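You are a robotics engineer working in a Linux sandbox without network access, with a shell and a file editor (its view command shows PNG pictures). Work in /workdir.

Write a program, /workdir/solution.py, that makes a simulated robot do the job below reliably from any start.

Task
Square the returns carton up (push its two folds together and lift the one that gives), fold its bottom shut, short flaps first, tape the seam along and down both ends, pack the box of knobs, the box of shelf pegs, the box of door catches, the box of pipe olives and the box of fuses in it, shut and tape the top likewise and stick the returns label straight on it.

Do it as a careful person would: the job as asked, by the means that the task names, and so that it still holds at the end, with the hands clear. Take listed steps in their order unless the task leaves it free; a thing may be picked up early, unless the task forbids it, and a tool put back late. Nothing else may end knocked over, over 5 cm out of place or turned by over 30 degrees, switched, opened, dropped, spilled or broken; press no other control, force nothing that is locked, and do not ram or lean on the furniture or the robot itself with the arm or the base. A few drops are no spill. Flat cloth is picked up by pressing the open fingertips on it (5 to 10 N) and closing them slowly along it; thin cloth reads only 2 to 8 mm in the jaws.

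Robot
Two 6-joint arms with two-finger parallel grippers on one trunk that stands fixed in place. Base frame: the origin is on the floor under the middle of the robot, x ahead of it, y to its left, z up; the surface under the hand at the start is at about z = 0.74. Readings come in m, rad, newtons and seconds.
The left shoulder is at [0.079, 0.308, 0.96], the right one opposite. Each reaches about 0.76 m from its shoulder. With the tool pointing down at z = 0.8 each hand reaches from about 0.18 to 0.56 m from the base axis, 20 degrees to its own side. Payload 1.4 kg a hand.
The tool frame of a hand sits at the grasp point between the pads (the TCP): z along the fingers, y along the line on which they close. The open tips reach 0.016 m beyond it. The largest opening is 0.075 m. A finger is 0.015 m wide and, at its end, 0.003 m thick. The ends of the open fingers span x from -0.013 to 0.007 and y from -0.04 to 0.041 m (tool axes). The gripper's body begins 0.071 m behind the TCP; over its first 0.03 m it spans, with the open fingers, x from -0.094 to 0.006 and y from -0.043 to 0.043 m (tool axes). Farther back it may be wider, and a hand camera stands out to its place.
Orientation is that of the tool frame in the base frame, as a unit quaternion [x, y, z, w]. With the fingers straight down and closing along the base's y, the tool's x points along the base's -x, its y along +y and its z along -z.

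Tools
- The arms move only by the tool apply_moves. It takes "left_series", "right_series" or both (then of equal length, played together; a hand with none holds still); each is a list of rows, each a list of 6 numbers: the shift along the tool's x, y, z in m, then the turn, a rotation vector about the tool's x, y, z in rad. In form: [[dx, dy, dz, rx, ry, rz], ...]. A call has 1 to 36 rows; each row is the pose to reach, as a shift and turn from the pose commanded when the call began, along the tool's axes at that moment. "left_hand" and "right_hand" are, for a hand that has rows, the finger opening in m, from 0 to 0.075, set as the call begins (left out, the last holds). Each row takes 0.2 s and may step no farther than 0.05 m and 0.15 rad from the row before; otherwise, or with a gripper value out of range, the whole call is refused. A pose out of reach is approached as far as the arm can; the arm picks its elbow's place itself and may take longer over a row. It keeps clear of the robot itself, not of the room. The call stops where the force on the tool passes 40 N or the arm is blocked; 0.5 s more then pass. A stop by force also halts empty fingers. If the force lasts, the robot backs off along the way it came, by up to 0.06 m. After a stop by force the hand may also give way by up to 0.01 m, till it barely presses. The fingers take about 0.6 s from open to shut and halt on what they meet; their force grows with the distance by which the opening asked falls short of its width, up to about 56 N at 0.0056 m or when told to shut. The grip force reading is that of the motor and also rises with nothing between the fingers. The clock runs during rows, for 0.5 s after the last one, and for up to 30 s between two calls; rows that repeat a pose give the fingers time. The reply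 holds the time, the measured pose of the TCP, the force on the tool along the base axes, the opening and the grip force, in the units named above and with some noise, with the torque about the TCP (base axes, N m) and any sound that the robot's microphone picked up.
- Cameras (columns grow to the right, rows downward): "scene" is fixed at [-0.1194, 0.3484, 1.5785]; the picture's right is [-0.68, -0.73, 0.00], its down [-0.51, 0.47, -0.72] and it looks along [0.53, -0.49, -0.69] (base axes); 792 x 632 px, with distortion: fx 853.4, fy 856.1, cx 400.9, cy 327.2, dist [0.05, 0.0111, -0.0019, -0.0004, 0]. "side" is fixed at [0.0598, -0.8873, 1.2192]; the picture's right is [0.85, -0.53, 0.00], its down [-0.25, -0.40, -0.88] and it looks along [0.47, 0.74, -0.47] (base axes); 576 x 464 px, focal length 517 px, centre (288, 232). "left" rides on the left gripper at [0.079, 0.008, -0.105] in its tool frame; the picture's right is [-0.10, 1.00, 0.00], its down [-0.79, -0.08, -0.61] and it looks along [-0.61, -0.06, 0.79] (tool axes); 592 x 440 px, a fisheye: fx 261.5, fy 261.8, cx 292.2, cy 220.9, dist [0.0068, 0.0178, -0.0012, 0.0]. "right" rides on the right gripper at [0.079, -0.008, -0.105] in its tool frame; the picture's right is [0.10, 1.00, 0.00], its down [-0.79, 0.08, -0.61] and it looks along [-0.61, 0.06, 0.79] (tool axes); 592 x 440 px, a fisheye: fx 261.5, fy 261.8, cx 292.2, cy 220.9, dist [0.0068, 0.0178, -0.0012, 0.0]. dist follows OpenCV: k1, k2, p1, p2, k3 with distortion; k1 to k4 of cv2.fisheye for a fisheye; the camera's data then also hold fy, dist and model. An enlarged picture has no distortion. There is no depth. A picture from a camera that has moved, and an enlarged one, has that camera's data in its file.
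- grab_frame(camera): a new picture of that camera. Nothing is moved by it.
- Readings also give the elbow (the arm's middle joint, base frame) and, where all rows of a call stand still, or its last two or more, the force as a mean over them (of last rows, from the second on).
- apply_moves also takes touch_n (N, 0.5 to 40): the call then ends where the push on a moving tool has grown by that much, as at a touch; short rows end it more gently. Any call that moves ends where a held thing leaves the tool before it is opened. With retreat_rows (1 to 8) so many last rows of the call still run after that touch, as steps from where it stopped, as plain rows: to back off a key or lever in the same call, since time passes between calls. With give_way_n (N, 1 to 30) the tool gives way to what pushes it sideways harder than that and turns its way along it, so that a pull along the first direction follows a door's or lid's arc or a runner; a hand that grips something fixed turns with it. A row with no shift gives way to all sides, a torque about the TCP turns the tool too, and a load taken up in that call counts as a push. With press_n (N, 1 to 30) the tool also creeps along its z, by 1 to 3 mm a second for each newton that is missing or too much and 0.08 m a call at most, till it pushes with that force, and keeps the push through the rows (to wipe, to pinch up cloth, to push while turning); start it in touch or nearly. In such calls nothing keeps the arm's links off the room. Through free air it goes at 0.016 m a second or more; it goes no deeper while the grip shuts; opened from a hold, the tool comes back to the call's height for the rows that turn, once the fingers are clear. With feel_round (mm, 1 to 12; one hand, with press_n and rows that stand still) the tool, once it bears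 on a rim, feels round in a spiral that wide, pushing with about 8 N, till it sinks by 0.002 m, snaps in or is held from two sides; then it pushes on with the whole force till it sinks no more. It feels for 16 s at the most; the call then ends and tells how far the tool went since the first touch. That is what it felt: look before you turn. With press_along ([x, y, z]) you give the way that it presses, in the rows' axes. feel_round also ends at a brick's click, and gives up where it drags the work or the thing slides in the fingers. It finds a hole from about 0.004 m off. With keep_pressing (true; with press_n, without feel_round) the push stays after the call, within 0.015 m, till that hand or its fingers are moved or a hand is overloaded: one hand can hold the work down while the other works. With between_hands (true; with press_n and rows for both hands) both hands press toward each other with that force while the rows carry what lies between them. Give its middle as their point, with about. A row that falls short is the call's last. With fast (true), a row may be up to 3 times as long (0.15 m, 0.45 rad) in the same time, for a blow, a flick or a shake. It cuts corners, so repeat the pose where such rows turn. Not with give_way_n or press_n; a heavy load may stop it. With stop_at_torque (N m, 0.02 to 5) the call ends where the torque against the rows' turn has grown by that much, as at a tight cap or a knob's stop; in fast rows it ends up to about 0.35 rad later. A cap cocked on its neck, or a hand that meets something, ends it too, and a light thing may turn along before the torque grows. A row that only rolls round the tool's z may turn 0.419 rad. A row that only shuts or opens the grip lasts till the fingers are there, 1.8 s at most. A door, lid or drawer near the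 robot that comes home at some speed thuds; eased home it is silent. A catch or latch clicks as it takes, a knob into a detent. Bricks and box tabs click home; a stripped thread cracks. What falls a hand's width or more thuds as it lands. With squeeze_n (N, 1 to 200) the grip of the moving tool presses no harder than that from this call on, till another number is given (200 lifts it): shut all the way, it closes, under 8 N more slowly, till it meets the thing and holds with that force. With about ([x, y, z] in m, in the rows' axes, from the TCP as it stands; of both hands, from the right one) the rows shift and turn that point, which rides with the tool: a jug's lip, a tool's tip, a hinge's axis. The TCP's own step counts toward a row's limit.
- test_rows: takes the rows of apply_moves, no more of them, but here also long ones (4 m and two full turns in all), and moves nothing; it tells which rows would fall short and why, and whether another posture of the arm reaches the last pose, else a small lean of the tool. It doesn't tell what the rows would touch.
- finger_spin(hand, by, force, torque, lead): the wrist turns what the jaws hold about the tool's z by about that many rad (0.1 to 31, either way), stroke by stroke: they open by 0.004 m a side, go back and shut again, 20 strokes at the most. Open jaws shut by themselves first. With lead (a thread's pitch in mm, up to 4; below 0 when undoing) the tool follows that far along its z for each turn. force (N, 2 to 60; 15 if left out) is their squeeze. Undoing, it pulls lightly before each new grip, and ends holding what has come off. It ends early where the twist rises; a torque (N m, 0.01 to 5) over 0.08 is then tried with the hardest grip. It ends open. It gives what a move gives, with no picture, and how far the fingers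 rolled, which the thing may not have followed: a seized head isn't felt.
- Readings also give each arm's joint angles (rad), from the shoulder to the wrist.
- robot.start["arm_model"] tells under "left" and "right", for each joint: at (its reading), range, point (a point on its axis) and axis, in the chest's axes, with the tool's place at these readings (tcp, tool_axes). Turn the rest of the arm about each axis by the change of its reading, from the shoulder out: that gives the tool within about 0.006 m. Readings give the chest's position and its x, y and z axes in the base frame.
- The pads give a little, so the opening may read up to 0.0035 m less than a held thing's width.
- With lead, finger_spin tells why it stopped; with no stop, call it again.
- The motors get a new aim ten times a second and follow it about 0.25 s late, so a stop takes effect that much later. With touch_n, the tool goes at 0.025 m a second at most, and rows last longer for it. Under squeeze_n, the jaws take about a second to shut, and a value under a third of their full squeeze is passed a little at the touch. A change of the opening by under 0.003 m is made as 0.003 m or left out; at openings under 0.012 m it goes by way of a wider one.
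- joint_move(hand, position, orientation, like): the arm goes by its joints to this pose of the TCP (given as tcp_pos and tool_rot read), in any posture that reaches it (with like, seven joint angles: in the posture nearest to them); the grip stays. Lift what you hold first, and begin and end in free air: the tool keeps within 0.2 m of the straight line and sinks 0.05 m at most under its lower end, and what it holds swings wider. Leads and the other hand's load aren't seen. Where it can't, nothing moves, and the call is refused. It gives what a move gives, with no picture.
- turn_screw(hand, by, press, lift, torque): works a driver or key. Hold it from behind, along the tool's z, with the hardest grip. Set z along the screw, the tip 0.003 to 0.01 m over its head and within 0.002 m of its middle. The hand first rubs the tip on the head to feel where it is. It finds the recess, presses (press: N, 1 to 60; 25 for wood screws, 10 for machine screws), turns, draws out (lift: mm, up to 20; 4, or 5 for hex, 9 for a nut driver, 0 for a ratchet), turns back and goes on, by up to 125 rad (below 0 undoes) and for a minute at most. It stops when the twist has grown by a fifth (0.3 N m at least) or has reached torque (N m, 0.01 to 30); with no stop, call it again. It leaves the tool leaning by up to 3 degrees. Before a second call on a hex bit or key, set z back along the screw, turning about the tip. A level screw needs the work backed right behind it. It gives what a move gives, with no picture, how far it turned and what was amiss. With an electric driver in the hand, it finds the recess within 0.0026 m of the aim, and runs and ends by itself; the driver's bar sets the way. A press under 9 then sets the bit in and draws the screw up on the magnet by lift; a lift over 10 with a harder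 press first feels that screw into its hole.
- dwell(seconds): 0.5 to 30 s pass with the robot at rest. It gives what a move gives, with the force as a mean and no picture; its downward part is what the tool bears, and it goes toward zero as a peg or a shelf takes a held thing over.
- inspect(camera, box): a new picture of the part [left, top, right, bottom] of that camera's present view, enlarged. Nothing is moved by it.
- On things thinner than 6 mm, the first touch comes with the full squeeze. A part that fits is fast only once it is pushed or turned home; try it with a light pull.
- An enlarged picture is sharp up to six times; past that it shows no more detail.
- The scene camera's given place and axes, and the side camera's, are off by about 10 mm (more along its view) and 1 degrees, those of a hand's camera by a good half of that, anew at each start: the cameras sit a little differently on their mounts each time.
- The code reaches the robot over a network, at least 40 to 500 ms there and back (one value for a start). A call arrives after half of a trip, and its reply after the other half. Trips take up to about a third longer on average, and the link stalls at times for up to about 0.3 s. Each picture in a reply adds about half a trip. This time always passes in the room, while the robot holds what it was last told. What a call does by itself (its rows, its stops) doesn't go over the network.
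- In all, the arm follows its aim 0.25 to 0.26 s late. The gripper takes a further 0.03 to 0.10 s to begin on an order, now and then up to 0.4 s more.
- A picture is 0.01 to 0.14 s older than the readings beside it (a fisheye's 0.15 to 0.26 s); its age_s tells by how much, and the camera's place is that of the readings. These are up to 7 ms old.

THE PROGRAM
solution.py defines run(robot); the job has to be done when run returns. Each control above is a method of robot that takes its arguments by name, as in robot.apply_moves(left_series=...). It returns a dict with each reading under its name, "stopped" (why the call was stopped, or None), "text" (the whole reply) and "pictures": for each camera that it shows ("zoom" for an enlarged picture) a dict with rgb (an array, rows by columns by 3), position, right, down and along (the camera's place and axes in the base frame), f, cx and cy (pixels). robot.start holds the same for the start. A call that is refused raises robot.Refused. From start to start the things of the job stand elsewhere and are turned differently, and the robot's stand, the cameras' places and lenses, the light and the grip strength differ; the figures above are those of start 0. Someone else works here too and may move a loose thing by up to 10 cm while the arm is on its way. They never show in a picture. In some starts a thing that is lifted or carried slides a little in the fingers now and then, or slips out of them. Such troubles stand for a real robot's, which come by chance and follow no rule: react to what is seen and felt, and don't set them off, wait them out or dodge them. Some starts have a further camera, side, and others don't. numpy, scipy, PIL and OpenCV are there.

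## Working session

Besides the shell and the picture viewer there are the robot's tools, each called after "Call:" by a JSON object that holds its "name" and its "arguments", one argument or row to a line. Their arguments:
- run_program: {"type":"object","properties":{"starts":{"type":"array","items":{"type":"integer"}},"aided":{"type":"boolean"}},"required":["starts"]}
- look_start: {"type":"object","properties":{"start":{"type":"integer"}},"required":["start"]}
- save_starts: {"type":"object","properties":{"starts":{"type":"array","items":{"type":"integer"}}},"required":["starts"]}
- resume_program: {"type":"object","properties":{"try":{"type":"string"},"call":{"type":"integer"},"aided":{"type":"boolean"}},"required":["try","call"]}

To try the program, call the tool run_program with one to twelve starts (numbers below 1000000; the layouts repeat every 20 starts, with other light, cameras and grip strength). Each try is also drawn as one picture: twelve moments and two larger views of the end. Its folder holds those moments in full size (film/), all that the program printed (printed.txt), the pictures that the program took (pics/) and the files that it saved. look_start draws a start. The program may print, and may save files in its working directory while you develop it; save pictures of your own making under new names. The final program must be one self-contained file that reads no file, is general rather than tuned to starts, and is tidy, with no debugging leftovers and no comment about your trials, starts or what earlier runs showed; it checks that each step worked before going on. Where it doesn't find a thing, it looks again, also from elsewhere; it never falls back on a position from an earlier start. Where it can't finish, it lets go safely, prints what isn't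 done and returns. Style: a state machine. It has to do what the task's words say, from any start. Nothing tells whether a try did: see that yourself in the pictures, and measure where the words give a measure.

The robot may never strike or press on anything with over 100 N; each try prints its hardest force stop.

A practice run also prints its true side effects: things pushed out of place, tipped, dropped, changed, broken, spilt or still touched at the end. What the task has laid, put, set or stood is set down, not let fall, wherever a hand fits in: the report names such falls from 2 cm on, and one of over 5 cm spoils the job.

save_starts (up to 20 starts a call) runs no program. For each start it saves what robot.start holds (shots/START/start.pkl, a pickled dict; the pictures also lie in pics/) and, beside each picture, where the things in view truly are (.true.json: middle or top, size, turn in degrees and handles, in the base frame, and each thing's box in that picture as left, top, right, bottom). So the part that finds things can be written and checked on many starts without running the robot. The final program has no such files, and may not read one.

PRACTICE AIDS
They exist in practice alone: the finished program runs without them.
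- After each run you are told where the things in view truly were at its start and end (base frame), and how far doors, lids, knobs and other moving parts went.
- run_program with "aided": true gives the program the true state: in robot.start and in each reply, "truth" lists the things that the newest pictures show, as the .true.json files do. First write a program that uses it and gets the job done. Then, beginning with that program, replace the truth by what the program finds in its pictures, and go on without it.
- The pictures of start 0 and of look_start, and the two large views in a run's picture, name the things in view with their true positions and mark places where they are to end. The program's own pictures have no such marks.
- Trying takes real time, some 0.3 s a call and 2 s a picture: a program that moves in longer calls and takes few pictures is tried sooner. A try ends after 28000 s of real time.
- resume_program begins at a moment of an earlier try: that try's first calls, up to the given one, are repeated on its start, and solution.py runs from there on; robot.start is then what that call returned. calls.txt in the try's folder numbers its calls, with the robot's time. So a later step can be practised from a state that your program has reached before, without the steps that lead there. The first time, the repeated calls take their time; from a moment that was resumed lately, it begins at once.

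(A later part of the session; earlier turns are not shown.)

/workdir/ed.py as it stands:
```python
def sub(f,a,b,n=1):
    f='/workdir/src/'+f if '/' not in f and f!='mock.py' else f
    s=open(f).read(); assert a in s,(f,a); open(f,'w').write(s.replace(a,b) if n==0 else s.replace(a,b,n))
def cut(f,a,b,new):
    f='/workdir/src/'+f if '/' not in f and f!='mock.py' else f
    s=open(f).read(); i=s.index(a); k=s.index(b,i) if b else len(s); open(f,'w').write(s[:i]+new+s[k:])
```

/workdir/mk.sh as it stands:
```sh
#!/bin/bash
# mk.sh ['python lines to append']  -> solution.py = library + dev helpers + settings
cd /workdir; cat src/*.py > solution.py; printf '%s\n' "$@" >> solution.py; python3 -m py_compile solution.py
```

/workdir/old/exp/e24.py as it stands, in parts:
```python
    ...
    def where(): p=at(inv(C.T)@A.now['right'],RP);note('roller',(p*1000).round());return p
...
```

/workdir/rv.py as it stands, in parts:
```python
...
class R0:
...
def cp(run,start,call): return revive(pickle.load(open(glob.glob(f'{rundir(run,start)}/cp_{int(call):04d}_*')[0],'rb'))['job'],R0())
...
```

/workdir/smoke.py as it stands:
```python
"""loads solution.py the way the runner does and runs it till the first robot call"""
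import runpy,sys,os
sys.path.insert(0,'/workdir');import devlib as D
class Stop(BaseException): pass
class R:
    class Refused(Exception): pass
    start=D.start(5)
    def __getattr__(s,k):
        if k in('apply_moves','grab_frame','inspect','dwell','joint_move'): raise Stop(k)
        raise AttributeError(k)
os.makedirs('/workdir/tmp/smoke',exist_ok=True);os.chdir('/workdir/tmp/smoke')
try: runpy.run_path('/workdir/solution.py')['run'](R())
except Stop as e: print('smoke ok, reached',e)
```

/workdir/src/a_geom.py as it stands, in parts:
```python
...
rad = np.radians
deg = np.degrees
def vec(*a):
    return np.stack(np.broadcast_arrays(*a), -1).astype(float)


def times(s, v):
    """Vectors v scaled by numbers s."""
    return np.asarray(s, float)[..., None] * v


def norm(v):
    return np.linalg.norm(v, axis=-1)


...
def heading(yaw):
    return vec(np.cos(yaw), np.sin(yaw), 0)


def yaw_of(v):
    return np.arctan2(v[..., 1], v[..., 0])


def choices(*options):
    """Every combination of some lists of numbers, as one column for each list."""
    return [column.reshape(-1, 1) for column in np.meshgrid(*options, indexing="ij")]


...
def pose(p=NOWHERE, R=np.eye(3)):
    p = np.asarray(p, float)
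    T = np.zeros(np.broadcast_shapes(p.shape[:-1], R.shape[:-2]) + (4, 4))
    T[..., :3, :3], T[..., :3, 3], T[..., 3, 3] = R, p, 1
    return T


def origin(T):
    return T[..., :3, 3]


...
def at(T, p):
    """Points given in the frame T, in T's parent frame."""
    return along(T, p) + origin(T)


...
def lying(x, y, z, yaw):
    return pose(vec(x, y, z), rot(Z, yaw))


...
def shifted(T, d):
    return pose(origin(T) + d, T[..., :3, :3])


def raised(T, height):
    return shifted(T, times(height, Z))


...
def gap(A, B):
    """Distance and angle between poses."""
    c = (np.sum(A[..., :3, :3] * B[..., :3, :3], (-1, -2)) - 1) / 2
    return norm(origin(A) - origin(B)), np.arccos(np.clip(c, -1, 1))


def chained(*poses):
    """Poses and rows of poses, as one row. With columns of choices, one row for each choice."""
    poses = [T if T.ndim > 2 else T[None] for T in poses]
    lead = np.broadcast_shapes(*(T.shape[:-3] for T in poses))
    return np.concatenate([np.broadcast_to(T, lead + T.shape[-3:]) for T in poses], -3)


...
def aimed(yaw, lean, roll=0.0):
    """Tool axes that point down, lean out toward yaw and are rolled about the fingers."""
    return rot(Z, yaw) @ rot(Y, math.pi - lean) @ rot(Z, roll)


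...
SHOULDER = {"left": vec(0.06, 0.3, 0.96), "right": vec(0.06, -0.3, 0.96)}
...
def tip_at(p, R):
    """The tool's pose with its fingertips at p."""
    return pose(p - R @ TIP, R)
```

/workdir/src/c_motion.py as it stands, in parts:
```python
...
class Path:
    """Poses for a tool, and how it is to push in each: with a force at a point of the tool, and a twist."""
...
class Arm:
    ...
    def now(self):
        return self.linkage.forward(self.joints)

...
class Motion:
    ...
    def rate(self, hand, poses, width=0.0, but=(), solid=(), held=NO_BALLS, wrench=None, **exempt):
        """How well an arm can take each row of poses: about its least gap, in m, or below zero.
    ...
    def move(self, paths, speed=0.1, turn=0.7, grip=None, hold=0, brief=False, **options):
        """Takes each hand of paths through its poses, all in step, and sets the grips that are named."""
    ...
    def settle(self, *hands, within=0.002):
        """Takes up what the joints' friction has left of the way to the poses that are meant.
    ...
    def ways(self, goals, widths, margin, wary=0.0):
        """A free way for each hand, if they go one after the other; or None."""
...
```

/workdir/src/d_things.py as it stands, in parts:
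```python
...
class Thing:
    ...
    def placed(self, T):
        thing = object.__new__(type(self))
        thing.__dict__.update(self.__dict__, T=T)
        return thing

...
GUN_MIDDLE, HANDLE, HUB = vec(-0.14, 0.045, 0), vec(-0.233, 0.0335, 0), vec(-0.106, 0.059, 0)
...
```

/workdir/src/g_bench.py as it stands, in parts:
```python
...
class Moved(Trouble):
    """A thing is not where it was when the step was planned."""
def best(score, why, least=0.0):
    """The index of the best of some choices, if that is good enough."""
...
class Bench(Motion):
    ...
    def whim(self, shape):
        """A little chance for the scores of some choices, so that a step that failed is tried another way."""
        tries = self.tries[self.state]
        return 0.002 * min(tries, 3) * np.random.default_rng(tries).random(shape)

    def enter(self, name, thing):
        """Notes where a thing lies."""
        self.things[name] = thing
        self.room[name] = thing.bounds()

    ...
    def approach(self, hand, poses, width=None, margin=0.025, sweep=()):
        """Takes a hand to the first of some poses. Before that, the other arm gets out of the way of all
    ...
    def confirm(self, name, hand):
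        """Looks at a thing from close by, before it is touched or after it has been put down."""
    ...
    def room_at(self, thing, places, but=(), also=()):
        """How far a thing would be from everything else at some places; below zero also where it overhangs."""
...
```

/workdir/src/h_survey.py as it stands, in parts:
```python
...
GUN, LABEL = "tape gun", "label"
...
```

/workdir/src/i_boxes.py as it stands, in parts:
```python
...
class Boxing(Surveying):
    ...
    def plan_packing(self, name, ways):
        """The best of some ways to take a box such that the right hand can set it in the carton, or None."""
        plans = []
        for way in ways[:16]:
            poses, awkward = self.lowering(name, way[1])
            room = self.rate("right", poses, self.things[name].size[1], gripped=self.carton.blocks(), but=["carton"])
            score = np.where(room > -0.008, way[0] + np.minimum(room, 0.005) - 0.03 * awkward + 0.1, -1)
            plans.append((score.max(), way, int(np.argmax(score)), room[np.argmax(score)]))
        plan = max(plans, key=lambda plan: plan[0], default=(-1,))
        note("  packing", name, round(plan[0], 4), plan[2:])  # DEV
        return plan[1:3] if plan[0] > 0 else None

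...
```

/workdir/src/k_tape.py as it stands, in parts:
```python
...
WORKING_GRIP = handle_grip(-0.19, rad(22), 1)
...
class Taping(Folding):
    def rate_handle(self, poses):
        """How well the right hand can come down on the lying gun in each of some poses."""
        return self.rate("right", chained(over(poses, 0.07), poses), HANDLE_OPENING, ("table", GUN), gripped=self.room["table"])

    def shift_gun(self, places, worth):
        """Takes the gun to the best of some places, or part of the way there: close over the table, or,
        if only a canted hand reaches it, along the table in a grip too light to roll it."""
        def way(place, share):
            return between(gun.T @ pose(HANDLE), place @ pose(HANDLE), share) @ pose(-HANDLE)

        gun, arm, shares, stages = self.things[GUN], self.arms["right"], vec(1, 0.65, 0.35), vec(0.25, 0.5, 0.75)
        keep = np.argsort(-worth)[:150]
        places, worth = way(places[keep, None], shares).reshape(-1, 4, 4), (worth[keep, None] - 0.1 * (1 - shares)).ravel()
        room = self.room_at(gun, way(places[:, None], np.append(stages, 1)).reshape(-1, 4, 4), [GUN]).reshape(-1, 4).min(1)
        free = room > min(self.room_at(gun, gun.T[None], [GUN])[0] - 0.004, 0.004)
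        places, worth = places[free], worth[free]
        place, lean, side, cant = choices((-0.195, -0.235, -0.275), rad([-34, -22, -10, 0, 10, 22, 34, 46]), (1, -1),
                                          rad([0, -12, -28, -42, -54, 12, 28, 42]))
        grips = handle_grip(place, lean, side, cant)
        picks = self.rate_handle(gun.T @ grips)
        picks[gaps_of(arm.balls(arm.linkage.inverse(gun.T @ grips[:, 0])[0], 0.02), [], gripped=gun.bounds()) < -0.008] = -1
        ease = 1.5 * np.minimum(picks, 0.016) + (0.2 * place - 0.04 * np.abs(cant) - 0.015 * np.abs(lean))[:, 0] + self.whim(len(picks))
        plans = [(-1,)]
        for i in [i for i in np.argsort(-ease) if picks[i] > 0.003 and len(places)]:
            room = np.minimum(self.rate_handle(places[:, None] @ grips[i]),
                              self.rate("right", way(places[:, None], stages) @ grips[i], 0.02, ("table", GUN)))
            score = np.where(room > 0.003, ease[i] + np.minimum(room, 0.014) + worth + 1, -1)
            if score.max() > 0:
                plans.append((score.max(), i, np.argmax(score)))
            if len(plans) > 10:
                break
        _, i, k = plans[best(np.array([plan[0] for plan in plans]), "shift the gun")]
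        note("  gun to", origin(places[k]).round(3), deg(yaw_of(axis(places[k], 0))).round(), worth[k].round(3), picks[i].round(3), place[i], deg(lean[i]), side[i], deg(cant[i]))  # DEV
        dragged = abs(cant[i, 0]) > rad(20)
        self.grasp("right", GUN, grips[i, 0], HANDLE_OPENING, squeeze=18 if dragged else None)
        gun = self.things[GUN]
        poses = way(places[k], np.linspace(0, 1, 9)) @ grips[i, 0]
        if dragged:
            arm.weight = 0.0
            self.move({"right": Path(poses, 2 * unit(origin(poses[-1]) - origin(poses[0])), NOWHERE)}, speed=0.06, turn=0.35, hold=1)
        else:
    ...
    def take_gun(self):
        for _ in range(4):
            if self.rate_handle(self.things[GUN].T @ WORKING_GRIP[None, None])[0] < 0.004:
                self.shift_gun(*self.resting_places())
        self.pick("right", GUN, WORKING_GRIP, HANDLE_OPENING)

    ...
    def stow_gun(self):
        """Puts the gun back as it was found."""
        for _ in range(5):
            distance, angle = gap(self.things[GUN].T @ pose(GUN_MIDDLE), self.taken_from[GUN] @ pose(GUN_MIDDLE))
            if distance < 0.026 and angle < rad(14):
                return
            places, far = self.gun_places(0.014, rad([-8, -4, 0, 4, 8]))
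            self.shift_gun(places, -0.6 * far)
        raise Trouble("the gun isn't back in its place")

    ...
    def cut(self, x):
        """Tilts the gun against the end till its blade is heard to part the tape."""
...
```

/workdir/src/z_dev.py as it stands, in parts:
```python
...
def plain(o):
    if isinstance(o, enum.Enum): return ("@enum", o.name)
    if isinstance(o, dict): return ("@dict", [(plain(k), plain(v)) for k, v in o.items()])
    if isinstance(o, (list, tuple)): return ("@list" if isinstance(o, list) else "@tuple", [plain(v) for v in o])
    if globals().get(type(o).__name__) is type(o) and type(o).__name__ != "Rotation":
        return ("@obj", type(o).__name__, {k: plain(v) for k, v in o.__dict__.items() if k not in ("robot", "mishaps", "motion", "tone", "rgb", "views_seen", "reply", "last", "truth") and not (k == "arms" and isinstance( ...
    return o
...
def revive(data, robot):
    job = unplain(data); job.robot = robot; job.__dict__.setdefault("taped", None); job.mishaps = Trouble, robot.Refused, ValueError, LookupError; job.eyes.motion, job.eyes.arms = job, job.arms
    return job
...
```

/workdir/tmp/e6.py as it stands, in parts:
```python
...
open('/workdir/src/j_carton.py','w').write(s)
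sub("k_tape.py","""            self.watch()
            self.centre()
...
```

Call:
{"name": "resume_program", "arguments": {
  "try": "073_start268",
  "call": 684,
  "aided": true
}}

```text
start 268: the program ran to its end; ended at 895 s after 46 calls; force stops 0; side effects: none; picture: runs/074_start268/film.png
truly, at the start (base frame, m): returns carton middle [0.531, -0.146, 0.742], turned -89.0 degrees; box of knobs middle [0.345, -0.139, 0.758], turned -49.0 degrees; returns carton inside top [0.486, -0.146, 0.828], turned -89.0 degrees; box of shelf pegs middle [0.346, 0.013, 0.755], turned -14.0 degrees; box of door catches middle [0.372, 0.133, 0.757], turned 95.0 degrees; box of pipe olives middle [0.453, 0.036, 0.756], turned -56.0 degrees; box of fuses middle [0.475, 0.164, 0.754], turned 127.0 degrees; returns label middle [0.621, 0.092, 0.815], turned -123.0 degrees; returns carton front bottom flap middle [0.437, -0.147, 0.742], turned to 0.0 degrees (shut 90.0, open 0.0); returns carton left bottom flap middle [0.441, -0.112, 0.749], turned to 0.0 degrees (shut 90.0, open 0.0); returns carton back bottom flap middle [0.439, -0.317, 0.752], turned to 0.0 degrees (shut 90.0, open 0.0); returns carton right bottom flap middle [0.443, -0.352, 0.745], turned to -0.0 degrees (shut 90.0, open 0.0); returns carton left wall middle [0.531, -0.111, 0.749], turned to 2.0 degrees (shut 90.0, open 0.0); returns carton back wall middle [0.533, -0.316, 0.752], turned to 178.0 degrees (shut 90.0, open 0.0); returns carton right wall middle [0.533, -0.351, 0.745], turned to 2.0 degrees (shut 90.0, open 0.0); returns carton front top flap middle [0.625, -0.145, 0.742], turned to 0.0 degrees (shut 90.0, open 0.0)
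truly, at the end (base frame, m): returns carton middle [0.536, -0.098, 0.792], turned -49.0 degrees; box of knobs middle [0.512, -0.124, 0.765], turned 131.0 degrees; returns carton inside top [0.471, -0.155, 0.748], turned -49.0 degrees; box of shelf pegs middle [0.476, -0.16, 0.76], turned -48.0 degrees; box of door catches middle [0.433, -0.195, 0.764], turned -51.0 degrees; box of pipe olives middle [0.508, -0.133, 0.799], turned 132.0 degrees; box of fuses middle [0.441, -0.19, 0.795], turned -48.0 degrees; returns label middle [0.621, 0.092, 0.815], turned -123.0 degrees; red tape gun middle [0.529, -0.487, 0.769], turned 103.0 degrees; returns carton left top flap middle [0.422, -0.097, 0.84], turned to 88.8 degrees (shut 90.0, open 0.0); returns carton right wall middle [0.553, -0.249, 0.792], turned to 87.7 degrees (shut 90.0, open 0.0); returns carton left wall middle [0.392, -0.066, 0.792], turned to 87.7 degrees (shut 90.0, open 0.0); returns carton right top flap middle [0.524, -0.218, 0.837], turned to 92.9 degrees (shut 90.0, open 0.0); returns carton back top flap middle [0.435, -0.195, 0.871], turned to 50.2 degrees (shut 90.0, open 0.0); returns carton front top flap middle [0.511, -0.119, 0.871], turned to 49.0 degrees (shut 90.0, open 0.0); returns carton right bottom flap middle [0.524, -0.218, 0.745], turned to 89.7 degrees (shut 90.0, open 0.0)
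truly, parts that move: returns carton front bottom flap turns from 90 (shut) to 0 (open) degrees: 0 at the start, -5.9 to 90.3 on the way, 90 at the end; returns carton left bottom flap turns from 90 (shut) to 0 (open) degrees: 0 at the start, -0.3 to 141.1 on the way, 89.7 at the end; returns carton back bottom flap turns from 90 (shut) to 0 (open) degrees: 0 at the start, -5.2 to 90.3 on the way, 90 at the end; returns carton right bottom flap turns from 90 (shut) to 0 (open) degrees: -0 at the start, -1 to 160.7 on the way, 89.7 at the end; returns carton left wall turns from 90 (shut) to 0 (open) degrees: 2 at the start, 2 to 135 on the way, 87.7 at the end; returns carton back wall turns from 90 (shut) to 0 (open) degrees: 178 at the start, 45 to 178 on the way, 92.3 at the end; returns carton right wall turns from 90 (shut) to 0 (open) degrees: 2 at the start, 2 to 135 on the way, 87.7 at the end; returns carton front top flap turns from 90 (shut) to 0 (open) degrees: 0 at the start, -0.6 to 90.3 on the way, 49 at the end
```

```bash
cd /workdir; cut -c1-200 runs/074_start268/trace.txt | sed 's/ TRUE/ T/'
```

```text
resumed /workdir/runs/073_start268/cp_0684_TOP_TAPE.pkl
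  plan tow: 1.0004 (15 of 110)
  tow 0.0 55.0 0.0 0.019443798704448567 [ 0.708 -0.518  0.804]
    [686] t=835.4 r p=[707,-518,841] e=[-2,0,2] a=1 q=0.78/0.78 F=[-4,1,0] w=0
  see confirm tape gun [688] sc+ri share 0.68 m 0.51 n 161 0.68 p [ 0.718 -0.548  0.768] yaw 103.6 T [0.717, -0.551, 0.769] 103.0 0
    [690] t=839.6 r p=[582,-557,897] e=[0,0,-6] a=0 F=[1,-1,-1] w=0
  see find tape gun [692] sc+ri share 0.95 m 0.95 n 83 0.95 p [ 0.72  -0.549  0.77 ] yaw 103.8 T [0.717, -0.551, 0.769] 103.0 0
    [693] t=844.0 r p=[706,-522,822] e=[0,-1,3] a=0 q=0.82/0.85 F=[2,-1,1] w=0
    [694] t=845.1 r p=[706,-522,818] e=[1,0,-1] a=0 q=0.84/0.86 F=[4,-2,0] w=0
    [695] t=846.3 r p=[707,-522,806] e=[2,0,6] a=1 F=[-2,1,1] w=0
    [696] t=847.5 r p=[708,-522,807] e=[3,0,3] a=1 F=[3,-1,3] w=0
    [697] t=850.5 r p=[650,-503,807] e=[2,-1,3] a=1 F=[4,-1,4] w=0
    [698] t=852.7 r p=[649,-502,851] e=[-1,1,-7] a=0 F=[0,0,-1] w=0
    [700] t=856.3 r p=[588,-531,915] e=[0,-1,-1] a=1 F=[-2,1,-1] w=0
  see find tape gun [702] sc+ri share 0.93 m 0.91 n 84 0.93 p [ 0.662 -0.528  0.77 ] yaw 103.6 T [0.659, -0.531, 0.769] 103.0 0
  plan tow: 1.0030 (30 of 110)
  tow 0.0 40.0 0.0 0.02218647916541106 [ 0.65  -0.502  0.807]
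    [704] t=860.4 r p=[649,-502,845] e=[-1,0,2] a=0 q=0.85/0.82 F=[-2,0,0] w=0
  see confirm tape gun [706] sc+ri share 0.89 m 0.82 n 147 0.89 p [ 0.661 -0.525  0.769] yaw 103.9 T [0.659, -0.531, 0.769] 103.0 0
    [707] t=861.7 r p=[648,-501,824] e=[-2,-2,2] a=0 F=[-2,1,1] w=0
    [708] t=862.7 r p=[648,-499,818] e=[-2,0,-4] a=1 F=[-3,1,0] w=0
    [709] t=863.7 r p=[650,-498,820] e=[1,2,-3] a=0 F=[-1,1,0] w=0
    [710] t=864.9 r p=[653,-498,809] e=[3,1,6] a=1 F=[1,0,1] w=0
    [711] t=866.7 r p=[653,-498,809] e=[4,1,2] a=1 F=[0,-1,6] w=0
    [712] t=870.2 r p=[591,-477,809] e=[-1,2,2] a=1 F=[4,-2,10] w=0
    [713] t=873.0 r p=[591,-474,852] e=[0,4,-7] a=1 F=[0,0,-2] w=0
    [715] t=876.9 r p=[599,-448,880] e=[-1,0,1] a=0 F=[-3,0,0] w=0
  see find tape gun [717] sc+ri share 0.95 m 0.91 n 94 0.95 p [ 0.6   -0.505  0.769] yaw 105.3 T [0.597, -0.51, 0.769] 103.0 0
  plan tow: 1.0065 (50 of 110)
  tow 0.0 20.0 0.0 0.01761535740315 [ 0.573 -0.474  0.81 ]
    [719] t=881.4 r p=[572,-474,847] e=[0,0,2] a=0 q=0.77/0.76 F=[-1,-1,0] w=0
  see confirm tape gun [721] sc+ri share 0.93 m 0.93 n 124 0.93 p [ 0.598 -0.507  0.769] yaw 104.0 T [0.597, -0.51, 0.769] 103.0 0
    [722] t=882.7 r p=[569,-474,825] e=[-2,1,0] a=0 F=[-2,1,1] w=0
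    [723] t=883.9 r p=[571,-475,813] e=[0,0,7] a=0 F=[-1,0,4] w=0
    [724] t=885.3 r p=[572,-476,814] e=[1,-1,4] a=1 F=[1,0,8] w=0
    [725] t=888.9 r p=[504,-453,814] e=[-10,3,4] a=2 F=[5,-1,10] w=0
    [726] t=891.2 r p=[504,-453,860] e=[0,0,-4] a=0 F=[-1,0,-2] w=0
    [728] t=894.3 r p=[537,-497,889] e=[1,1,1] a=1 F=[-2,2,0] w=0
  see find tape gun [730] sc+ri share 0.98 m 0.98 n 91 0.98 p [ 0.532 -0.483  0.77 ] yaw 104.7 T [0.529, -0.487, 0.769] 103.0 0
```

```bash
cd /workdir; cat > tmp/e1.py <<'E'
from ed import *
sub('k_tape.py','''    def shift_gun(self, places, worth):
''','''    def free_for_gun(self, ways):
        """For each row of places, whether the gun can go through them; it may be touching something now."""
        gun = self.things[GUN]
        room = self.room_at(gun, np.concatenate([gun.T[None], ways.reshape(-1, 4, 4)]), [GUN])
        return room[1:].reshape(ways.shape[:2]).min(1) > min(room[0] - 0.004, 0.004)

    def tow_gun(self, goal):
        """Draws the gun toward a place with a fingertip that presses on its hub."""
        gun, arm = self.things[GUN], self.arms["right"]
        hub, way = at(gun.T, HUB + 0.026 * Z), at(goal, HUB) - at(gun.T, HUB)
        aside, far, turn, lean = (v[:, 0] for v in choices(rad(np.arange(-90, 91, 30)), (0.04, 0.07, 0.1), rad([-20, 0, 20]),
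                                                           rad(np.arange(0, 66, 5))))
        ahead = heading(yaw_of(way) + aside)
        start, pull = tip_at(hub - 0.012 * ahead, aimed(yaw_of(hub - SHOULDER["right"]) + turn, lean)), times(far, ahead)
        poses = np.stack([raised(start, 0.035), start, shifted(start, pull)], 1)
        room = self.rate("right", poses, but=[GUN])
        free = self.free_for_gun(shifted(gun.T, times(vec(0.5, 1), pull[:, None])))
        score = 1 - norm(way - pull) + 2 * np.minimum(room, 0.012) - 0.01 * lean + 5 * self.whim(len(room))
        k = best(np.where(free & (room > 0.002), score, -1), "reach the gun")
        note("  tow", pull[k].round(3), deg(lean[k]), room[k].round(3))  # DEV
        self.approach("right", poses[k], 0)
        if not self.confirm(GUN, "right"):
            raise Moved("the tape gun isn't where it was thought to be")
        _, start, end = shifted(poses[k], at(self.things[GUN].T, HUB) - at(gun.T, HUB))
        self.move({"right": raised(start, 0.015)})
        self.settle("right")
        self.move({"right": raised(start, -0.004)}, speed=0.04)
        self.move({"right": Path(chained(start, start, end), times(vec(0, 3, 3), ahead[k]) - 5 * Z)}, speed=0.05, hold=1)
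        self.move({"right": raised(arm.now, vec(0, 0.05))})
        self.enter(GUN, self.things[GUN].placed(shifted(self.things[GUN].T, pull[k])))
        self.confirm(GUN, "right")

    def shift_gun(self, places, worth):
''')
sub('k_tape.py','''        if only a canted hand reaches it, along the table in a grip too light to roll it."""''','''        if only a canted hand reaches it, along the table in a grip too light to roll it. Where no grip
        will do, it is towed."""''')
cut('k_tape.py','''        keep = np.argsort(-worth)[:150]''','''        places, worth = places[free], worth[free]''','''        keep = np.argsort(-worth)[:150]
        goal = places[keep[0]] if len(keep) else self.taken_from.get(GUN, gun.T)
        places, worth = way(places[keep, None], shares).reshape(-1, 4, 4), (worth[keep, None] - 0.1 * (1 - shares)).ravel()
        free = self.free_for_gun(way(places[:, None], np.append(stages, 1)))
''')
sub('k_tape.py','''        plans = [(-1,)]
''','''        plans = []
''')
sub('k_tape.py','''            if len(plans) > 10:
                break
        _, i, k = plans[best(np.array([plan[0] for plan in plans]), "shift the gun")]
''','''            if len(plans) == 10:
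                break
        if not plans:
            return self.tow_gun(goal)
        _, i, k = max(plans)
''')
sub('k_tape.py','''        for _ in range(4):
            if self.rate_handle''','''        for _ in range(6):
            if self.rate_handle''')
sub('k_tape.py','''        for _ in range(5):
            distance, angle = gap(self.things[GUN].T @ pose(GUN_MIDDLE)''','''        for _ in range(6):
            distance, angle = gap(self.things[GUN].T @ pose(GUN_MIDDLE)''')
E
./py tmp/e1.py; cat > tmp/g8.py <<'E'
from rv import *
import copy,sys,time
quiet=[True]
import rv
log=[]
def note(*a): log.append(' '.join(map(str,a)))
rv.note=note
def trial(job0,x,y,yaw):
    job=revive(plain(job0),R0()); self=job
    job.tries=dict.fromkeys(State,0)
    g=job.things[GUN]; job.enter(GUN,g.placed(lying(x,y,origin(g.T)[2],rad(yaw))@pose(-GUN_MIDDLE)))
    if job.room_at(job.things[GUN],job.things[GUN].T[None],[GUN])[0]<-0.02 : return '.'
    steps=[]
    job.approach=job.move=job.settle=lambda *a,**k:None
    job.confirm=lambda *a:True
    job.grasp=lambda *a,**k:steps.append('s')
    job.leave=lambda h,place,o:job.enter(GUN,job.things[GUN].placed(place))
    t=job.tow_gun
    job.tow_gun=lambda goal:(steps.append('t'),t(goal))
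    job.pick=lambda *a:None
    try: job.take_gun()
    except Trouble as e: return 'X'+''.join(steps)
    ok=job.rate_handle(job.things[GUN].T @ WORKING_GRIP[None, None])[0] >= 0.004
    return ('' if ok else 'F')+''.join(steps) or '-'
job0=cp('073',268,684)
yaw=int(sys.argv[1]); print('yaw',yaw)
for x in (0.76,0.68,0.6,0.5,0.4):
    print(x,[trial(job0,x,y,yaw) for y in (-0.42,-0.52,-0.62,-0.72,-0.8)],flush=True)
E
(timeout 560 ./py tmp/g8.py 105 > tmp/g8a.txt 2>&1 & timeout 560 ./py tmp/g8.py 60 > tmp/g8b.txt 2>&1; wait); cat tmp/g8a.txt tmp/g8b.txt
```

```text
yaw 105
0.76 ['.', '.', '.', 'Xt', 'Xt']
0.68 ['s', 's', 'ts', 'tts', 'Xt']
0.6 ['s', 's', 's', 'ts', 'tts']
0.5 ['s', 's', 's', 's', 'tts']
0.4 ['s', 's', 's', 's', 'ts']
yaw 60
0.76 ['.', '.', '.', 'Xt', 'Xt']
0.68 ['.', '.', 's', 'ts', 'Xt']
0.6 ['s', 's', 's', 's', 'ts']
0.5 ['-', 's', 's', 's', 's']
0.4 ['-', '-', 's', 's', 's']
```

```bash
cd /workdir; sed -i 's/^for x in (0.76,0.68,0.6,0.5,0.4):/print("268:",trial(job0,0.723,-0.545,103.9))\nfor x in (0.72,0.62,0.5,0.38):/' tmp/g8.py; (timeout 570 ./py tmp/g8.py 150 > tmp/g8a.txt 2>&1 & timeout 570 ./py tmp/g8.py -35 > tmp/g8b.txt 2>&1; wait); cat tmp/g8a.txt tmp/g8b.txt
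```

```text
yaw 150
268: .
0.72 ['.', 'Ftttttt', 'ttts', 'Xt', 'Xt']
0.62 ['s', 'Ftttttt', 'Ftttttt', 'ttts', 'Ftttttt']
0.5 ['s', 's', 's', 'Ftttttt', 'Ftttttt']
0.38 ['.', '.', '.', '.', '.']
yaw -35
268: .
0.72 ['.', 's', 's', 's', '.']
0.62 ['.', 's', 's', 's', '.']
0.5 ['s', 's', 's', 's', '.']
0.38 ['s', 's', 's', 's', '.']
```

```bash
cd /workdir; cat > tmp/e1.py <<'E'
from ed import *
sub('k_tape.py','at(goal, HUB) - at(gun.T, HUB)\n        aside','at(goal, HANDLE) - at(gun.T, HANDLE)\n        aside')
sub('k_tape.py','"""Draws the gun toward a place with a fingertip that presses on its hub."""','"""Draws the gun, by a fingertip that presses on its hub, so that its handle comes nearer to a place of it."""')
E
./py tmp/e1.py; sed -i 's/\[0\]<-0.02/[0]<-0.045/' tmp/g8.py; (timeout 570 ./py tmp/g8.py 150 > tmp/g8a.txt 2>&1 & timeout 570 ./py tmp/g8.py 115 > tmp/g8b.txt 2>&1; wait); cat tmp/g8a.txt tmp/g8b.txt
```

```text
yaw 150
268: ts
0.72 ['tts', 'tts', 'tts', 'Xt', 'Xt']
0.62 ['s', 'ts', 'ts', 'tts', 'tts']
0.5 ['s', 's', 's', 'ts', 'tss']
0.38 ['.', '.', '.', '.', '.']
yaw 115
268: ts
0.72 ['ts', 'ts', 'tts', 'Xt', 'Xt']
0.62 ['s', 's', 'ts', 'ts', 'tts']
0.5 ['s', 's', 's', 'ts', 'ts']
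0.38 ['s', 's', 's', 's', 'ts']
```

```bash
cd /workdir; ./mk.sh 'RESUME="073"'; ./py smoke.py | tail -3
```

```text
smoke ok, reached grab_frame
```

Call:
{"name": "resume_program", "arguments": {
  "try": "073_start268",
  "call": 684,
  "aided": true
}}

```text
start 268: the program ran to its end; ended at 1132 s after 249 calls; force stops 0; side effects: none; picture: runs/075_start268/film.png
truly, at the start (base frame, m): returns carton middle [0.531, -0.146, 0.742], turned -89.0 degrees; box of knobs middle [0.345, -0.139, 0.758], turned -49.0 degrees; returns carton inside top [0.486, -0.146, 0.828], turned -89.0 degrees; box of shelf pegs middle [0.346, 0.013, 0.755], turned -14.0 degrees; box of door catches middle [0.372, 0.133, 0.757], turned 95.0 degrees; box of pipe olives middle [0.453, 0.036, 0.756], turned -56.0 degrees; box of fuses middle [0.475, 0.164, 0.754], turned 127.0 degrees; returns label middle [0.621, 0.092, 0.815], turned -123.0 degrees; returns carton front bottom flap middle [0.437, -0.147, 0.742], turned to 0.0 degrees (shut 90.0, open 0.0); returns carton left bottom flap middle [0.441, -0.112, 0.749], turned to 0.0 degrees (shut 90.0, open 0.0); returns carton back bottom flap middle [0.439, -0.317, 0.752], turned to 0.0 degrees (shut 90.0, open 0.0); returns carton right bottom flap middle [0.443, -0.352, 0.745], turned to -0.0 degrees (shut 90.0, open 0.0); returns carton left wall middle [0.531, -0.111, 0.749], turned to 2.0 degrees (shut 90.0, open 0.0); returns carton back wall middle [0.533, -0.316, 0.752], turned to 178.0 degrees (shut 90.0, open 0.0); returns carton right wall middle [0.533, -0.351, 0.745], turned to 2.0 degrees (shut 90.0, open 0.0); returns carton front top flap middle [0.625, -0.145, 0.742],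 turned to 0.0 degrees (shut 90.0, open 0.0)
truly, at the end (base frame, m): returns carton middle [0.536, -0.098, 0.792], turned -49.0 degrees; returns label middle [0.44, -0.187, 0.845], turned -138.0 degrees; returns carton back top flap middle [0.442, -0.189, 0.843], turned to 90.3 degrees (shut 90.0, open 0.0); returns carton right top flap middle [0.524, -0.218, 0.837], turned to 92.8 degrees (shut 90.0, open 0.0); returns carton front top flap middle [0.503, -0.127, 0.843], turned to 90.3 degrees (shut 90.0, open 0.0); returns carton left top flap middle [0.422, -0.098, 0.839], turned to 90.0 degrees (shut 90.0, open 0.0); returns carton back wall middle [0.41, -0.218, 0.792], turned to 92.3 degrees (shut 90.0, open 0.0); returns carton right wall middle [0.553, -0.249, 0.792], turned to 87.7 degrees (shut 90.0, open 0.0); returns carton left wall middle [0.392, -0.066, 0.792], turned to 87.7 degrees (shut 90.0, open 0.0); returns carton left bottom flap middle [0.422, -0.098, 0.745], turned to 89.7 degrees (shut 90.0, open 0.0); label feeder middle [0.643, 0.078, 0.777], turned -123.0 degrees; carton leaflet middle [0.843, -0.251, 0.873], turned -89.0 degrees; red tape gun middle [0.536, -0.581, 0.769], turned -12.0 degrees
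truly, parts that move: returns carton front bottom flap turns from 90 (shut) to 0 (open) degrees: 0 at the start, 0 to 90 on the way, 90 at the end; returns carton left bottom flap turns from 90 (shut) to 0 (open) degrees: 0 at the start, 0 to 89.7 on the way, 89.7 at the end; returns carton back bottom flap turns from 90 (shut) to 0 (open) degrees: 0 at the start, 0 to 90 on the way, 90 at the end; returns carton right bottom flap turns from 90 (shut) to 0 (open) degrees: -0 at the start, -0 to 89.7 on the way, 89.7 at the end; returns carton left wall turns from 90 (shut) to 0 (open) degrees: 2 at the start, 2 to 87.7 on the way, 87.7 at the end; returns carton back wall turns from 90 (shut) to 0 (open) degrees: 178 at the start, 92.3 to 178 on the way, 92.3 at the end; returns carton right wall turns from 90 (shut) to 0 (open) degrees: 2 at the start, 2 to 87.7 on the way, 87.7 at the end; returns carton front top flap turns from 90 (shut) to 0 (open) degrees: 0 at the start, 0 to 90.3 on the way, 90.3 at the end
The carton is packed, taped and labelled.
```

```bash
cd /workdir; grep -E "!!!|  tape |label off|tow|gun to|roller|gauge" runs/075_start268/trace.txt | cut -c1-170 | tr -s ' ' | paste -sd'|' | fold -w 2000; cp -r src bak/src_075; cat src/a_geom.py | head -40; cat smoke.py; grep -n "DEV" src/[a-y]*.py | wc -l; grep -n "note(" src/[a-y]*.py | grep -v "# DEV"
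```

```text
 tow [-0.1 -0.009 0. ] 55.0 0.018| tow [-0.1 -0.008 0. ] 55.0 0.017| tow [-0.1 -0.008 0. ] 55.0 0.015| tow [-0.1 -0.008 0. ] 55.0 0.024| gun to [ 0.589 -0.558 0.769] 38.0 0.001 0.019 [-0.195] [-22.] [1] [-42.]| see gauge [798] sc+ri share 0.63 m 0.63 n 174 0.28/0.89 p [ 0.631 -0.345 0.913] yaw 138.8| roller in hand off by [2.5 2.4 4. ]| roller [134. 0. -0.] 0 False| roller [134. 1. 3.] 0 False| roller [134. 2. 1.] 1 False| roller [133. 1. 34.] 2 False| roller [133. 1. 34.] 2 False| roller [110. 1. 64.] 0 False| roller [93. -2. 62.] 2 False| roller [66. -1. 62.] 3 False| roller [63. -2. 61.] 3 False| roller [63. -2. 61.] 3 False| roller [19. -1. 63.] 5 False| roller [-17. -2. 62.] 6 False| roller [-54. -1. 62.] 7 False| roller [-82. -2. 62.] 8 False| roller [-100. -2. 62.] 9 False| roller [-112. 1. 61.] 10 False| roller [-152. 2. 63.] 10 False| roller [-136. 1. 35.] 0 False| roller [-137. -1. 38.] 0 False| roller [-136. -1. 37.] 1 False| roller [-137. -1. -1.] 2 False| roller [-137. -1. -1.] 0 False| roller [-136. -1. -2.] 0 False| roller [-138. 0. -0.] 0 True| tape 322222333344455566778888787776666666666777889999999999999999| tape 9999999999| tape 9999999999| gun to [ 0.672 -0.65 0.769] -12.0 -0.0 0.032 [-0.195] [10.] [-1] [-12.]| see gauge label [911] sc+le+ri share 0.96 m 0.96 n 50 0.96 p [ 0.436 -0.189 0.918] yaw -49.8 TRUE [0.435, -0.186, 0.908] -139.0 27| label off [ 0.001 -0.001 0. ] 1.3
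"""Makes up the returns carton, packs it, tapes it shut and labels it.

The job is a state machine (class Job, at the end). Each state looks, acts and checks its result.
"""
import contextlib
import enum
import math
import pickle, re, os, glob, time  # DEV

import cv2
import numpy as np
from scipy import ndimage
from scipy.linalg import block_diag
from scipy.spatial.transform import Rotation


class Trouble(Exception):
    """A step did not work."""


def note(*a):  # DEV
    with open("trace.txt", "a") as f:  # DEV
        print(*a, file=f)  # DEV


# ----------------------------------------------------------------------------
# Geometry. A pose is a 4x4 matrix in the base frame. Most functions also take arrays of their arguments.
# ----------------------------------------------------------------------------
X, Y, Z = np.eye(3)
NOWHERE = np.zeros(3)
rad = np.radians
deg = np.degrees


def vec(*a):
    return np.stack(np.broadcast_arrays(*a), -1).astype(float)


def times(s, v):
    """Vectors v scaled by numbers s."""
"""loads solution.py the way the runner does and runs it till the first robot call"""
import runpy,sys,os
sys.path.insert(0,'/workdir');import devlib as D
class Stop(BaseException): pass
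class R:
    class Refused(Exception): pass
    start=D.start(5)
    def __getattr__(s,k):
        if k in('apply_moves','grab_frame','inspect','dwell','joint_move'): raise Stop(k)
        raise AttributeError(k)
os.makedirs('/workdir/tmp/smoke',exist_ok=True);os.chdir('/workdir/tmp/smoke')
try: runpy.run_path('/workdir/solution.py')['run'](R())
except Stop as e: print('smoke ok, reached',e)
76
```

```bash
cd /workdir; sed -n 3,62p runs/075_start268/trace.txt | cut -c1-170 | sed 's/ TRUE/ T/'
```

```text
  see watch [687] sc+le+ri share 0.96 m 0.96 n 508 0.98/0.95/0.96 p [ 0.471 -0.157  0.793] wall [ 0.409 -0.217  0.793] yaw -48.5 up 1.00 corner 92 flaps [92, 48, 89, 50] 
  taping [105] [35] 0.016 | 0.018 [-0.07  0.  ] [ 0.5  -0.   -0.87] | 0.018 [-0.04   0.064] [ 0.59 -0.74 -0.31] | 0.016 [-0.05   0.048] [ 0.59 -0.74 -0.34]
  plan reach the gun: 0.7938 (214 of 882)
  tow [-0.1   -0.009  0.   ] 55.0 0.018
    [689] t=836.7 r p=[703,-508,843] e=[1,-2,4] a=1 q=0.77/0.75 F=[-6,1,1] w=0
  see confirm tape gun [691] sc+ri share 0.46 m 0.45 n 154 0.46 p [ 0.715 -0.545  0.768] yaw 99.8 T [0.717, -0.551, 0.769] 103.0 0
    [693] t=840.7 r p=[581,-556,894] e=[-1,2,-8] a=1 F=[2,-1,-1] w=0
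  see find tape gun [695] sc+ri share 0.94 m 0.94 n 83 0.94 p [ 0.72  -0.549  0.769] yaw 103.5 T [0.717, -0.551, 0.769] 103.0 0
    [696] t=844.7 r p=[699,-509,820] e=[-2,1,1] a=1 q=0.80/0.82 F=[-2,0,1] w=0
    [697] t=845.9 r p=[704,-510,810] e=[4,-1,10] a=1 q=0.82/0.84 F=[-1,1,2] w=0
    [698] t=850.6 r p=[559,-512,754] e=[-42,7,-50] a=11 F=[3,0,0] w=0
    [699] t=852.0 r p=[557,-512,801] e=[-2,0,-3] a=0 F=[0,0,-1] w=0
  see confirm tape gun [701] sc+ri share 0.16 m 0.16 n 152 0.19/0.07 p [ 0.618 -0.557  0.769] yaw 102.6 T [0.719, -0.551, 0.769] 103.0 0
    [703] t=855.8 r p=[536,-538,876] e=[-2,1,-4] a=1 F=[-1,1,-1] w=0
  see find tape gun [705] sc+ri share 0.91 m 0.91 n 80 0.91 p [ 0.723 -0.548  0.77 ] yaw 104.1 T [0.719, -0.551, 0.769] 103.0 0
  plan reach the gun: 0.7936 (198 of 882)
  tow [-0.1   -0.008  0.   ] 55.0 0.017
    [707] t=860.1 r p=[702,-509,844] e=[0,0,4] a=0 q=0.75/0.74 F=[-4,0,1] w=0
  see confirm tape gun [709] sc+ri share 0.50 m 0.45 n 152 0.50 p [ 0.717 -0.545  0.768] yaw 100.1 T [0.719, -0.551, 0.769] 103.0 0
    [711] t=863.7 r p=[590,-529,910] e=[-1,1,-6] a=1 F=[4,-2,0] w=0
  see find tape gun [713] sc+ri share 0.93 m 0.93 n 81 0.93 p [ 0.722 -0.548  0.77 ] yaw 103.9 T [0.719, -0.551, 0.769] 103.0 0
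    [714] t=867.2 r p=[700,-508,821] e=[-2,1,2] a=0 q=0.80/0.78 F=[-6,1,0] w=0
    [715] t=868.2 r p=[703,-509,820] e=[1,0,1] a=0 q=0.78/0.77 F=[-4,0,0] w=0
    [716] t=869.4 r p=[708,-510,810] e=[6,-1,10] a=2 q=0.81/0.81 F=[2,0,2] w=0
    [717] t=874.2 r p=[565,-511,754] e=[-37,6,-50] a=10 F=[3,0,-1] w=0
    [718] t=875.7 r p=[568,-513,800] e=[3,-1,-5] a=0 F=[-2,0,-1] w=0
  see confirm tape gun [720] sc+ri share 0.19 m 0.19 n 161 0.23/0.08 p [ 0.619 -0.555  0.768] yaw 102.6 T [0.721, -0.551, 0.769] 104.0 0
    [722] t=879.7 r p=[539,-536,877] e=[0,0,-3] a=0 F=[2,0,-1] w=0
  see find tape gun [724] sc+ri share 0.94 m 0.94 n 81 0.94 p [ 0.725 -0.548  0.77 ] yaw 104.5 T [0.721, -0.551, 0.769] 104.0 0
  plan reach the gun: 0.7910 (195 of 882)
  tow [-0.1   -0.008  0.   ] 55.0 0.015
    [726] t=884.0 r p=[704,-510,843] e=[0,-1,4] a=1 q=0.72/0.72 F=[-5,2,0] w=0
  see confirm tape gun [728] sc+ri share 0.51 m 0.45 n 152 0.51 p [ 0.719 -0.545  0.768] yaw 100.4 T [0.721, -0.551, 0.769] 104.0 0
    [730] t=887.6 r p=[592,-529,911] e=[0,1,-5] a=0 F=[3,-2,0] w=0
  see find tape gun [732] sc+ri share 0.95 m 0.95 n 81 0.95 p [ 0.724 -0.547  0.77 ] yaw 104.4 T [0.721, -0.551, 0.769] 104.0 0
    [733] t=891.2 r p=[703,-510,822] e=[0,-1,3] a=0 q=0.76/0.76 F=[0,0,0] w=0
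    [734] t=892.2 r p=[706,-509,823] e=[2,0,3] a=1 q=0.76/0.76 F=[-2,0,0] w=0
    [735] t=893.2 r p=[703,-508,817] e=[0,0,-3] a=1 q=0.77/0.78 F=[-1,0,0] w=0
    [736] t=894.4 r p=[709,-509,810] e=[5,-1,10] a=2 q=0.78/0.79 F=[0,0,2] w=0
    [737] t=899.2 r p=[566,-510,754] e=[-39,7,-50] a=10 F=[3,0,0] w=0
    [738] t=900.6 r p=[563,-510,797] e=[-2,0,-7] a=1 F=[-1,0,-2] w=0
  see confirm tape gun [740] sc+ri share 0.16 m 0.16 n 152 0.20/0.07 p [ 0.621 -0.555  0.768] yaw 103.4 T [0.723, -0.551, 0.769] 104.0 0
    [742] t=904.6 r p=[541,-536,875] e=[0,1,-5] a=1 F=[0,0,0] w=0
  see find tape gun [744] sc+ri share 0.94 m 0.94 n 81 0.94 p [ 0.728 -0.548  0.769] yaw 104.8 T [0.723, -0.551, 0.769] 104.0 0
  plan reach the gun: 0.7873 (179 of 882)
  tow [-0.1   -0.008  0.   ] 55.0 0.024
    [746] t=909.3 r p=[705,-514,841] e=[0,0,1] a=0 q=0.85/0.84 F=[-3,2,0] w=0
  see confirm tape gun [748] sc+ri share 0.63 m 0.49 n 155 0.63 p [ 0.726 -0.544  0.767] yaw 105.0 T [0.723, -0.551, 0.769] 104.0 0
    [750] t=913.3 r p=[597,-530,910] e=[1,0,-6] a=0 F=[3,-2,0] w=0
  see find tape gun [752] sc+ri share 0.94 m 0.94 n 83 0.94 p [ 0.726 -0.547  0.77 ] yaw 104.9 T [0.723, -0.551, 0.769] 104.0 0
    [753] t=917.2 r p=[702,-514,821] e=[-2,-2,2] a=1 F=[-4,1,1] w=0
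    [754] t=918.2 r p=[705,-512,820] e=[1,0,1] a=0 F=[0,0,0] w=0
    [755] t=919.4 r p=[709,-513,810] e=[5,-1,10] a=2 F=[0,-1,3] w=0
    [756] t=924.4 r p=[611,-523,810] e=[7,-3,6] a=2 F=[3,0,6] w=0
    [757] t=926.6 r p=[612,-522,855] e=[2,1,-5] a=0 F=[0,-1,-1] w=0
  see confirm tape gun [759] sc+ri share 0.62 m 0.59 n 212 0.69/0.42 p [ 0.625 -0.552  0.768] yaw 105.8 T [0.623, -0.555, 0.769] 105.0 0
  gun to [ 0.589 -0.558  0.769] 38.0 0.001 0.019 [-0.195] [-22.] [1] [-42.]
    [761] t=929.9 r p=[603,-598,826] e=[0,1,3] a=0 F=[-2,2,0] w=54
  see confirm tape gun [763] sc+ri share 0.75 m 0.75 n 191 0.87/0.52 p [ 0.625 -0.551  0.769] yaw 105.8 T [0.623, -0.555, 0.769] 105.0 0
    [764] t=931.3 r p=[624,-602,804] e=[0,-2,2] a=0 F=[-5,3,1] w=54
```

```bash
cd /workdir; cat > tmp/e1.py <<'E'
from ed import *
sub('k_tape.py','tip_at(hub - 0.012 * ahead,','tip_at(hub - 0.022 * ahead,')
sub('k_tape.py','times(vec(0, 3, 3), ahead[k]) - 5 * Z)','times(vec(0, 3, 3), ahead[k]) - 4 * Z)')
sub('k_tape.py','"""Draws the gun, by a fingertip that presses on its hub, so that its handle comes nearer to a place of it."""','"""Draws the gun by a fingertip behind the boss of its hub, so that its handle comes nearer to a goal."""')
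E
./py tmp/e1.py; ./mk.sh 'RESUME="073"' 'def EXPERIMENT(job):
    job.room[GUN] = job.things[GUN].bounds()
    T = job.things[GUN].T
    job.tow_gun(job.resting_places()[0][np.argmax(job.resting_places()[1])])
    job.tow_gun(shifted(job.things[GUN].T, vec(0, -0.07, 0)))
    job.tow_gun(shifted(job.things[GUN].T, vec(-0.05, 0.05, 0)))
    job.take_gun()'
```

```text
(no output)
```

Call:
{"name": "resume_program", "arguments": {
  "try": "073_start268",
  "call": 684,
  "aided": true
}}

```text
start 268: the program ran to its end; ended at 904 s after 65 calls; force stops 0; side effects: rt gun is still touched; picture: runs/076_start268/film.png
truly, at the start (base frame, m): returns carton middle [0.531, -0.146, 0.742], turned -89.0 degrees; box of knobs middle [0.345, -0.139, 0.758], turned -49.0 degrees; returns carton inside top [0.486, -0.146, 0.828], turned -89.0 degrees; box of shelf pegs middle [0.346, 0.013, 0.755], turned -14.0 degrees; box of door catches middle [0.372, 0.133, 0.757], turned 95.0 degrees; box of pipe olives middle [0.453, 0.036, 0.756], turned -56.0 degrees; box of fuses middle [0.475, 0.164, 0.754], turned 127.0 degrees; returns label middle [0.621, 0.092, 0.815], turned -123.0 degrees; returns carton front bottom flap middle [0.437, -0.147, 0.742], turned to 0.0 degrees (shut 90.0, open 0.0); returns carton left bottom flap middle [0.441, -0.112, 0.749], turned to 0.0 degrees (shut 90.0, open 0.0); returns carton back bottom flap middle [0.439, -0.317, 0.752], turned to 0.0 degrees (shut 90.0, open 0.0); returns carton right bottom flap middle [0.443, -0.352, 0.745], turned to -0.0 degrees (shut 90.0, open 0.0); returns carton left wall middle [0.531, -0.111, 0.749], turned to 2.0 degrees (shut 90.0, open 0.0); returns carton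 back wall middle [0.533, -0.316, 0.752], turned to 178.0 degrees (shut 90.0, open 0.0); returns carton right wall middle [0.533, -0.351, 0.745], turned to 2.0 degrees (shut 90.0, open 0.0); returns carton front top flap middle [0.625, -0.145, 0.742], turned to 0.0 degrees (shut 90.0, open 0.0)
truly, at the end (base frame, m): returns carton middle [0.536, -0.098, 0.792], turned -49.0 degrees; box of shelf pegs middle [0.476, -0.16, 0.76], turned -48.0 degrees; box of pipe olives middle [0.508, -0.133, 0.799], turned 132.0 degrees; box of fuses middle [0.441, -0.19, 0.795], turned -48.0 degrees; returns label middle [0.621, 0.092, 0.815], turned -123.0 degrees; red tape gun middle [0.459, -0.611, 0.814], turned 30.0 degrees; returns carton left top flap middle [0.422, -0.097, 0.84], turned to 88.8 degrees (shut 90.0, open 0.0); returns carton left wall middle [0.392, -0.066, 0.792], turned to 87.7 degrees (shut 90.0, open 0.0); returns carton back top flap middle [0.435, -0.195, 0.871], turned to 50.2 degrees (shut 90.0, open 0.0); returns carton front top flap middle [0.511, -0.119, 0.871], turned to 49.0 degrees (shut 90.0, open 0.0); returns carton back wall middle [0.41, -0.217, 0.792], turned to 92.3 degrees (shut 90.0, open 0.0); returns carton right top flap middle [0.524, -0.218, 0.837], turned to 92.9 degrees (shut 90.0, open 0.0); returns carton right wall middle [0.553, -0.249, 0.792], turned to 87.7 degrees (shut 90.0, open 0.0); returns carton right bottom flap middle [0.524, -0.218, 0.745], turned to 89.7 degrees (shut 90.0, open 0.0)
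truly, parts that move: returns carton front bottom flap turns from 90 (shut) to 0 (open) degrees: 0 at the start, 0 to 0 on the way, 0 at the end; returns carton left bottom flap turns from 90 (shut) to 0 (open) degrees: 0 at the start, 0 to 89.7 on the way, 89.7 at the end; returns carton back bottom flap turns from 90 (shut) to 0 (open) degrees: 0 at the start, 0 to 0 on the way, 0 at the end; returns carton right bottom flap turns from 90 (shut) to 0 (open) degrees: -0 at the start, -0 to 89.7 on the way, 89.7 at the end; returns carton left wall turns from 90 (shut) to 0 (open) degrees: 2 at the start, 2 to 87.7 on the way, 87.7 at the end; returns carton back wall turns from 90 (shut) to 0 (open) degrees: 178 at the start, 92.3 to 178 on the way, 92.3 at the end; returns carton right wall turns from 90 (shut) to 0 (open) degrees: 2 at the start, 2 to 87.7 on the way, 87.7 at the end; returns carton front top flap turns from 90 (shut) to 0 (open) degrees: 0 at the start, 0 to 49 on the way, 49 at the end
```

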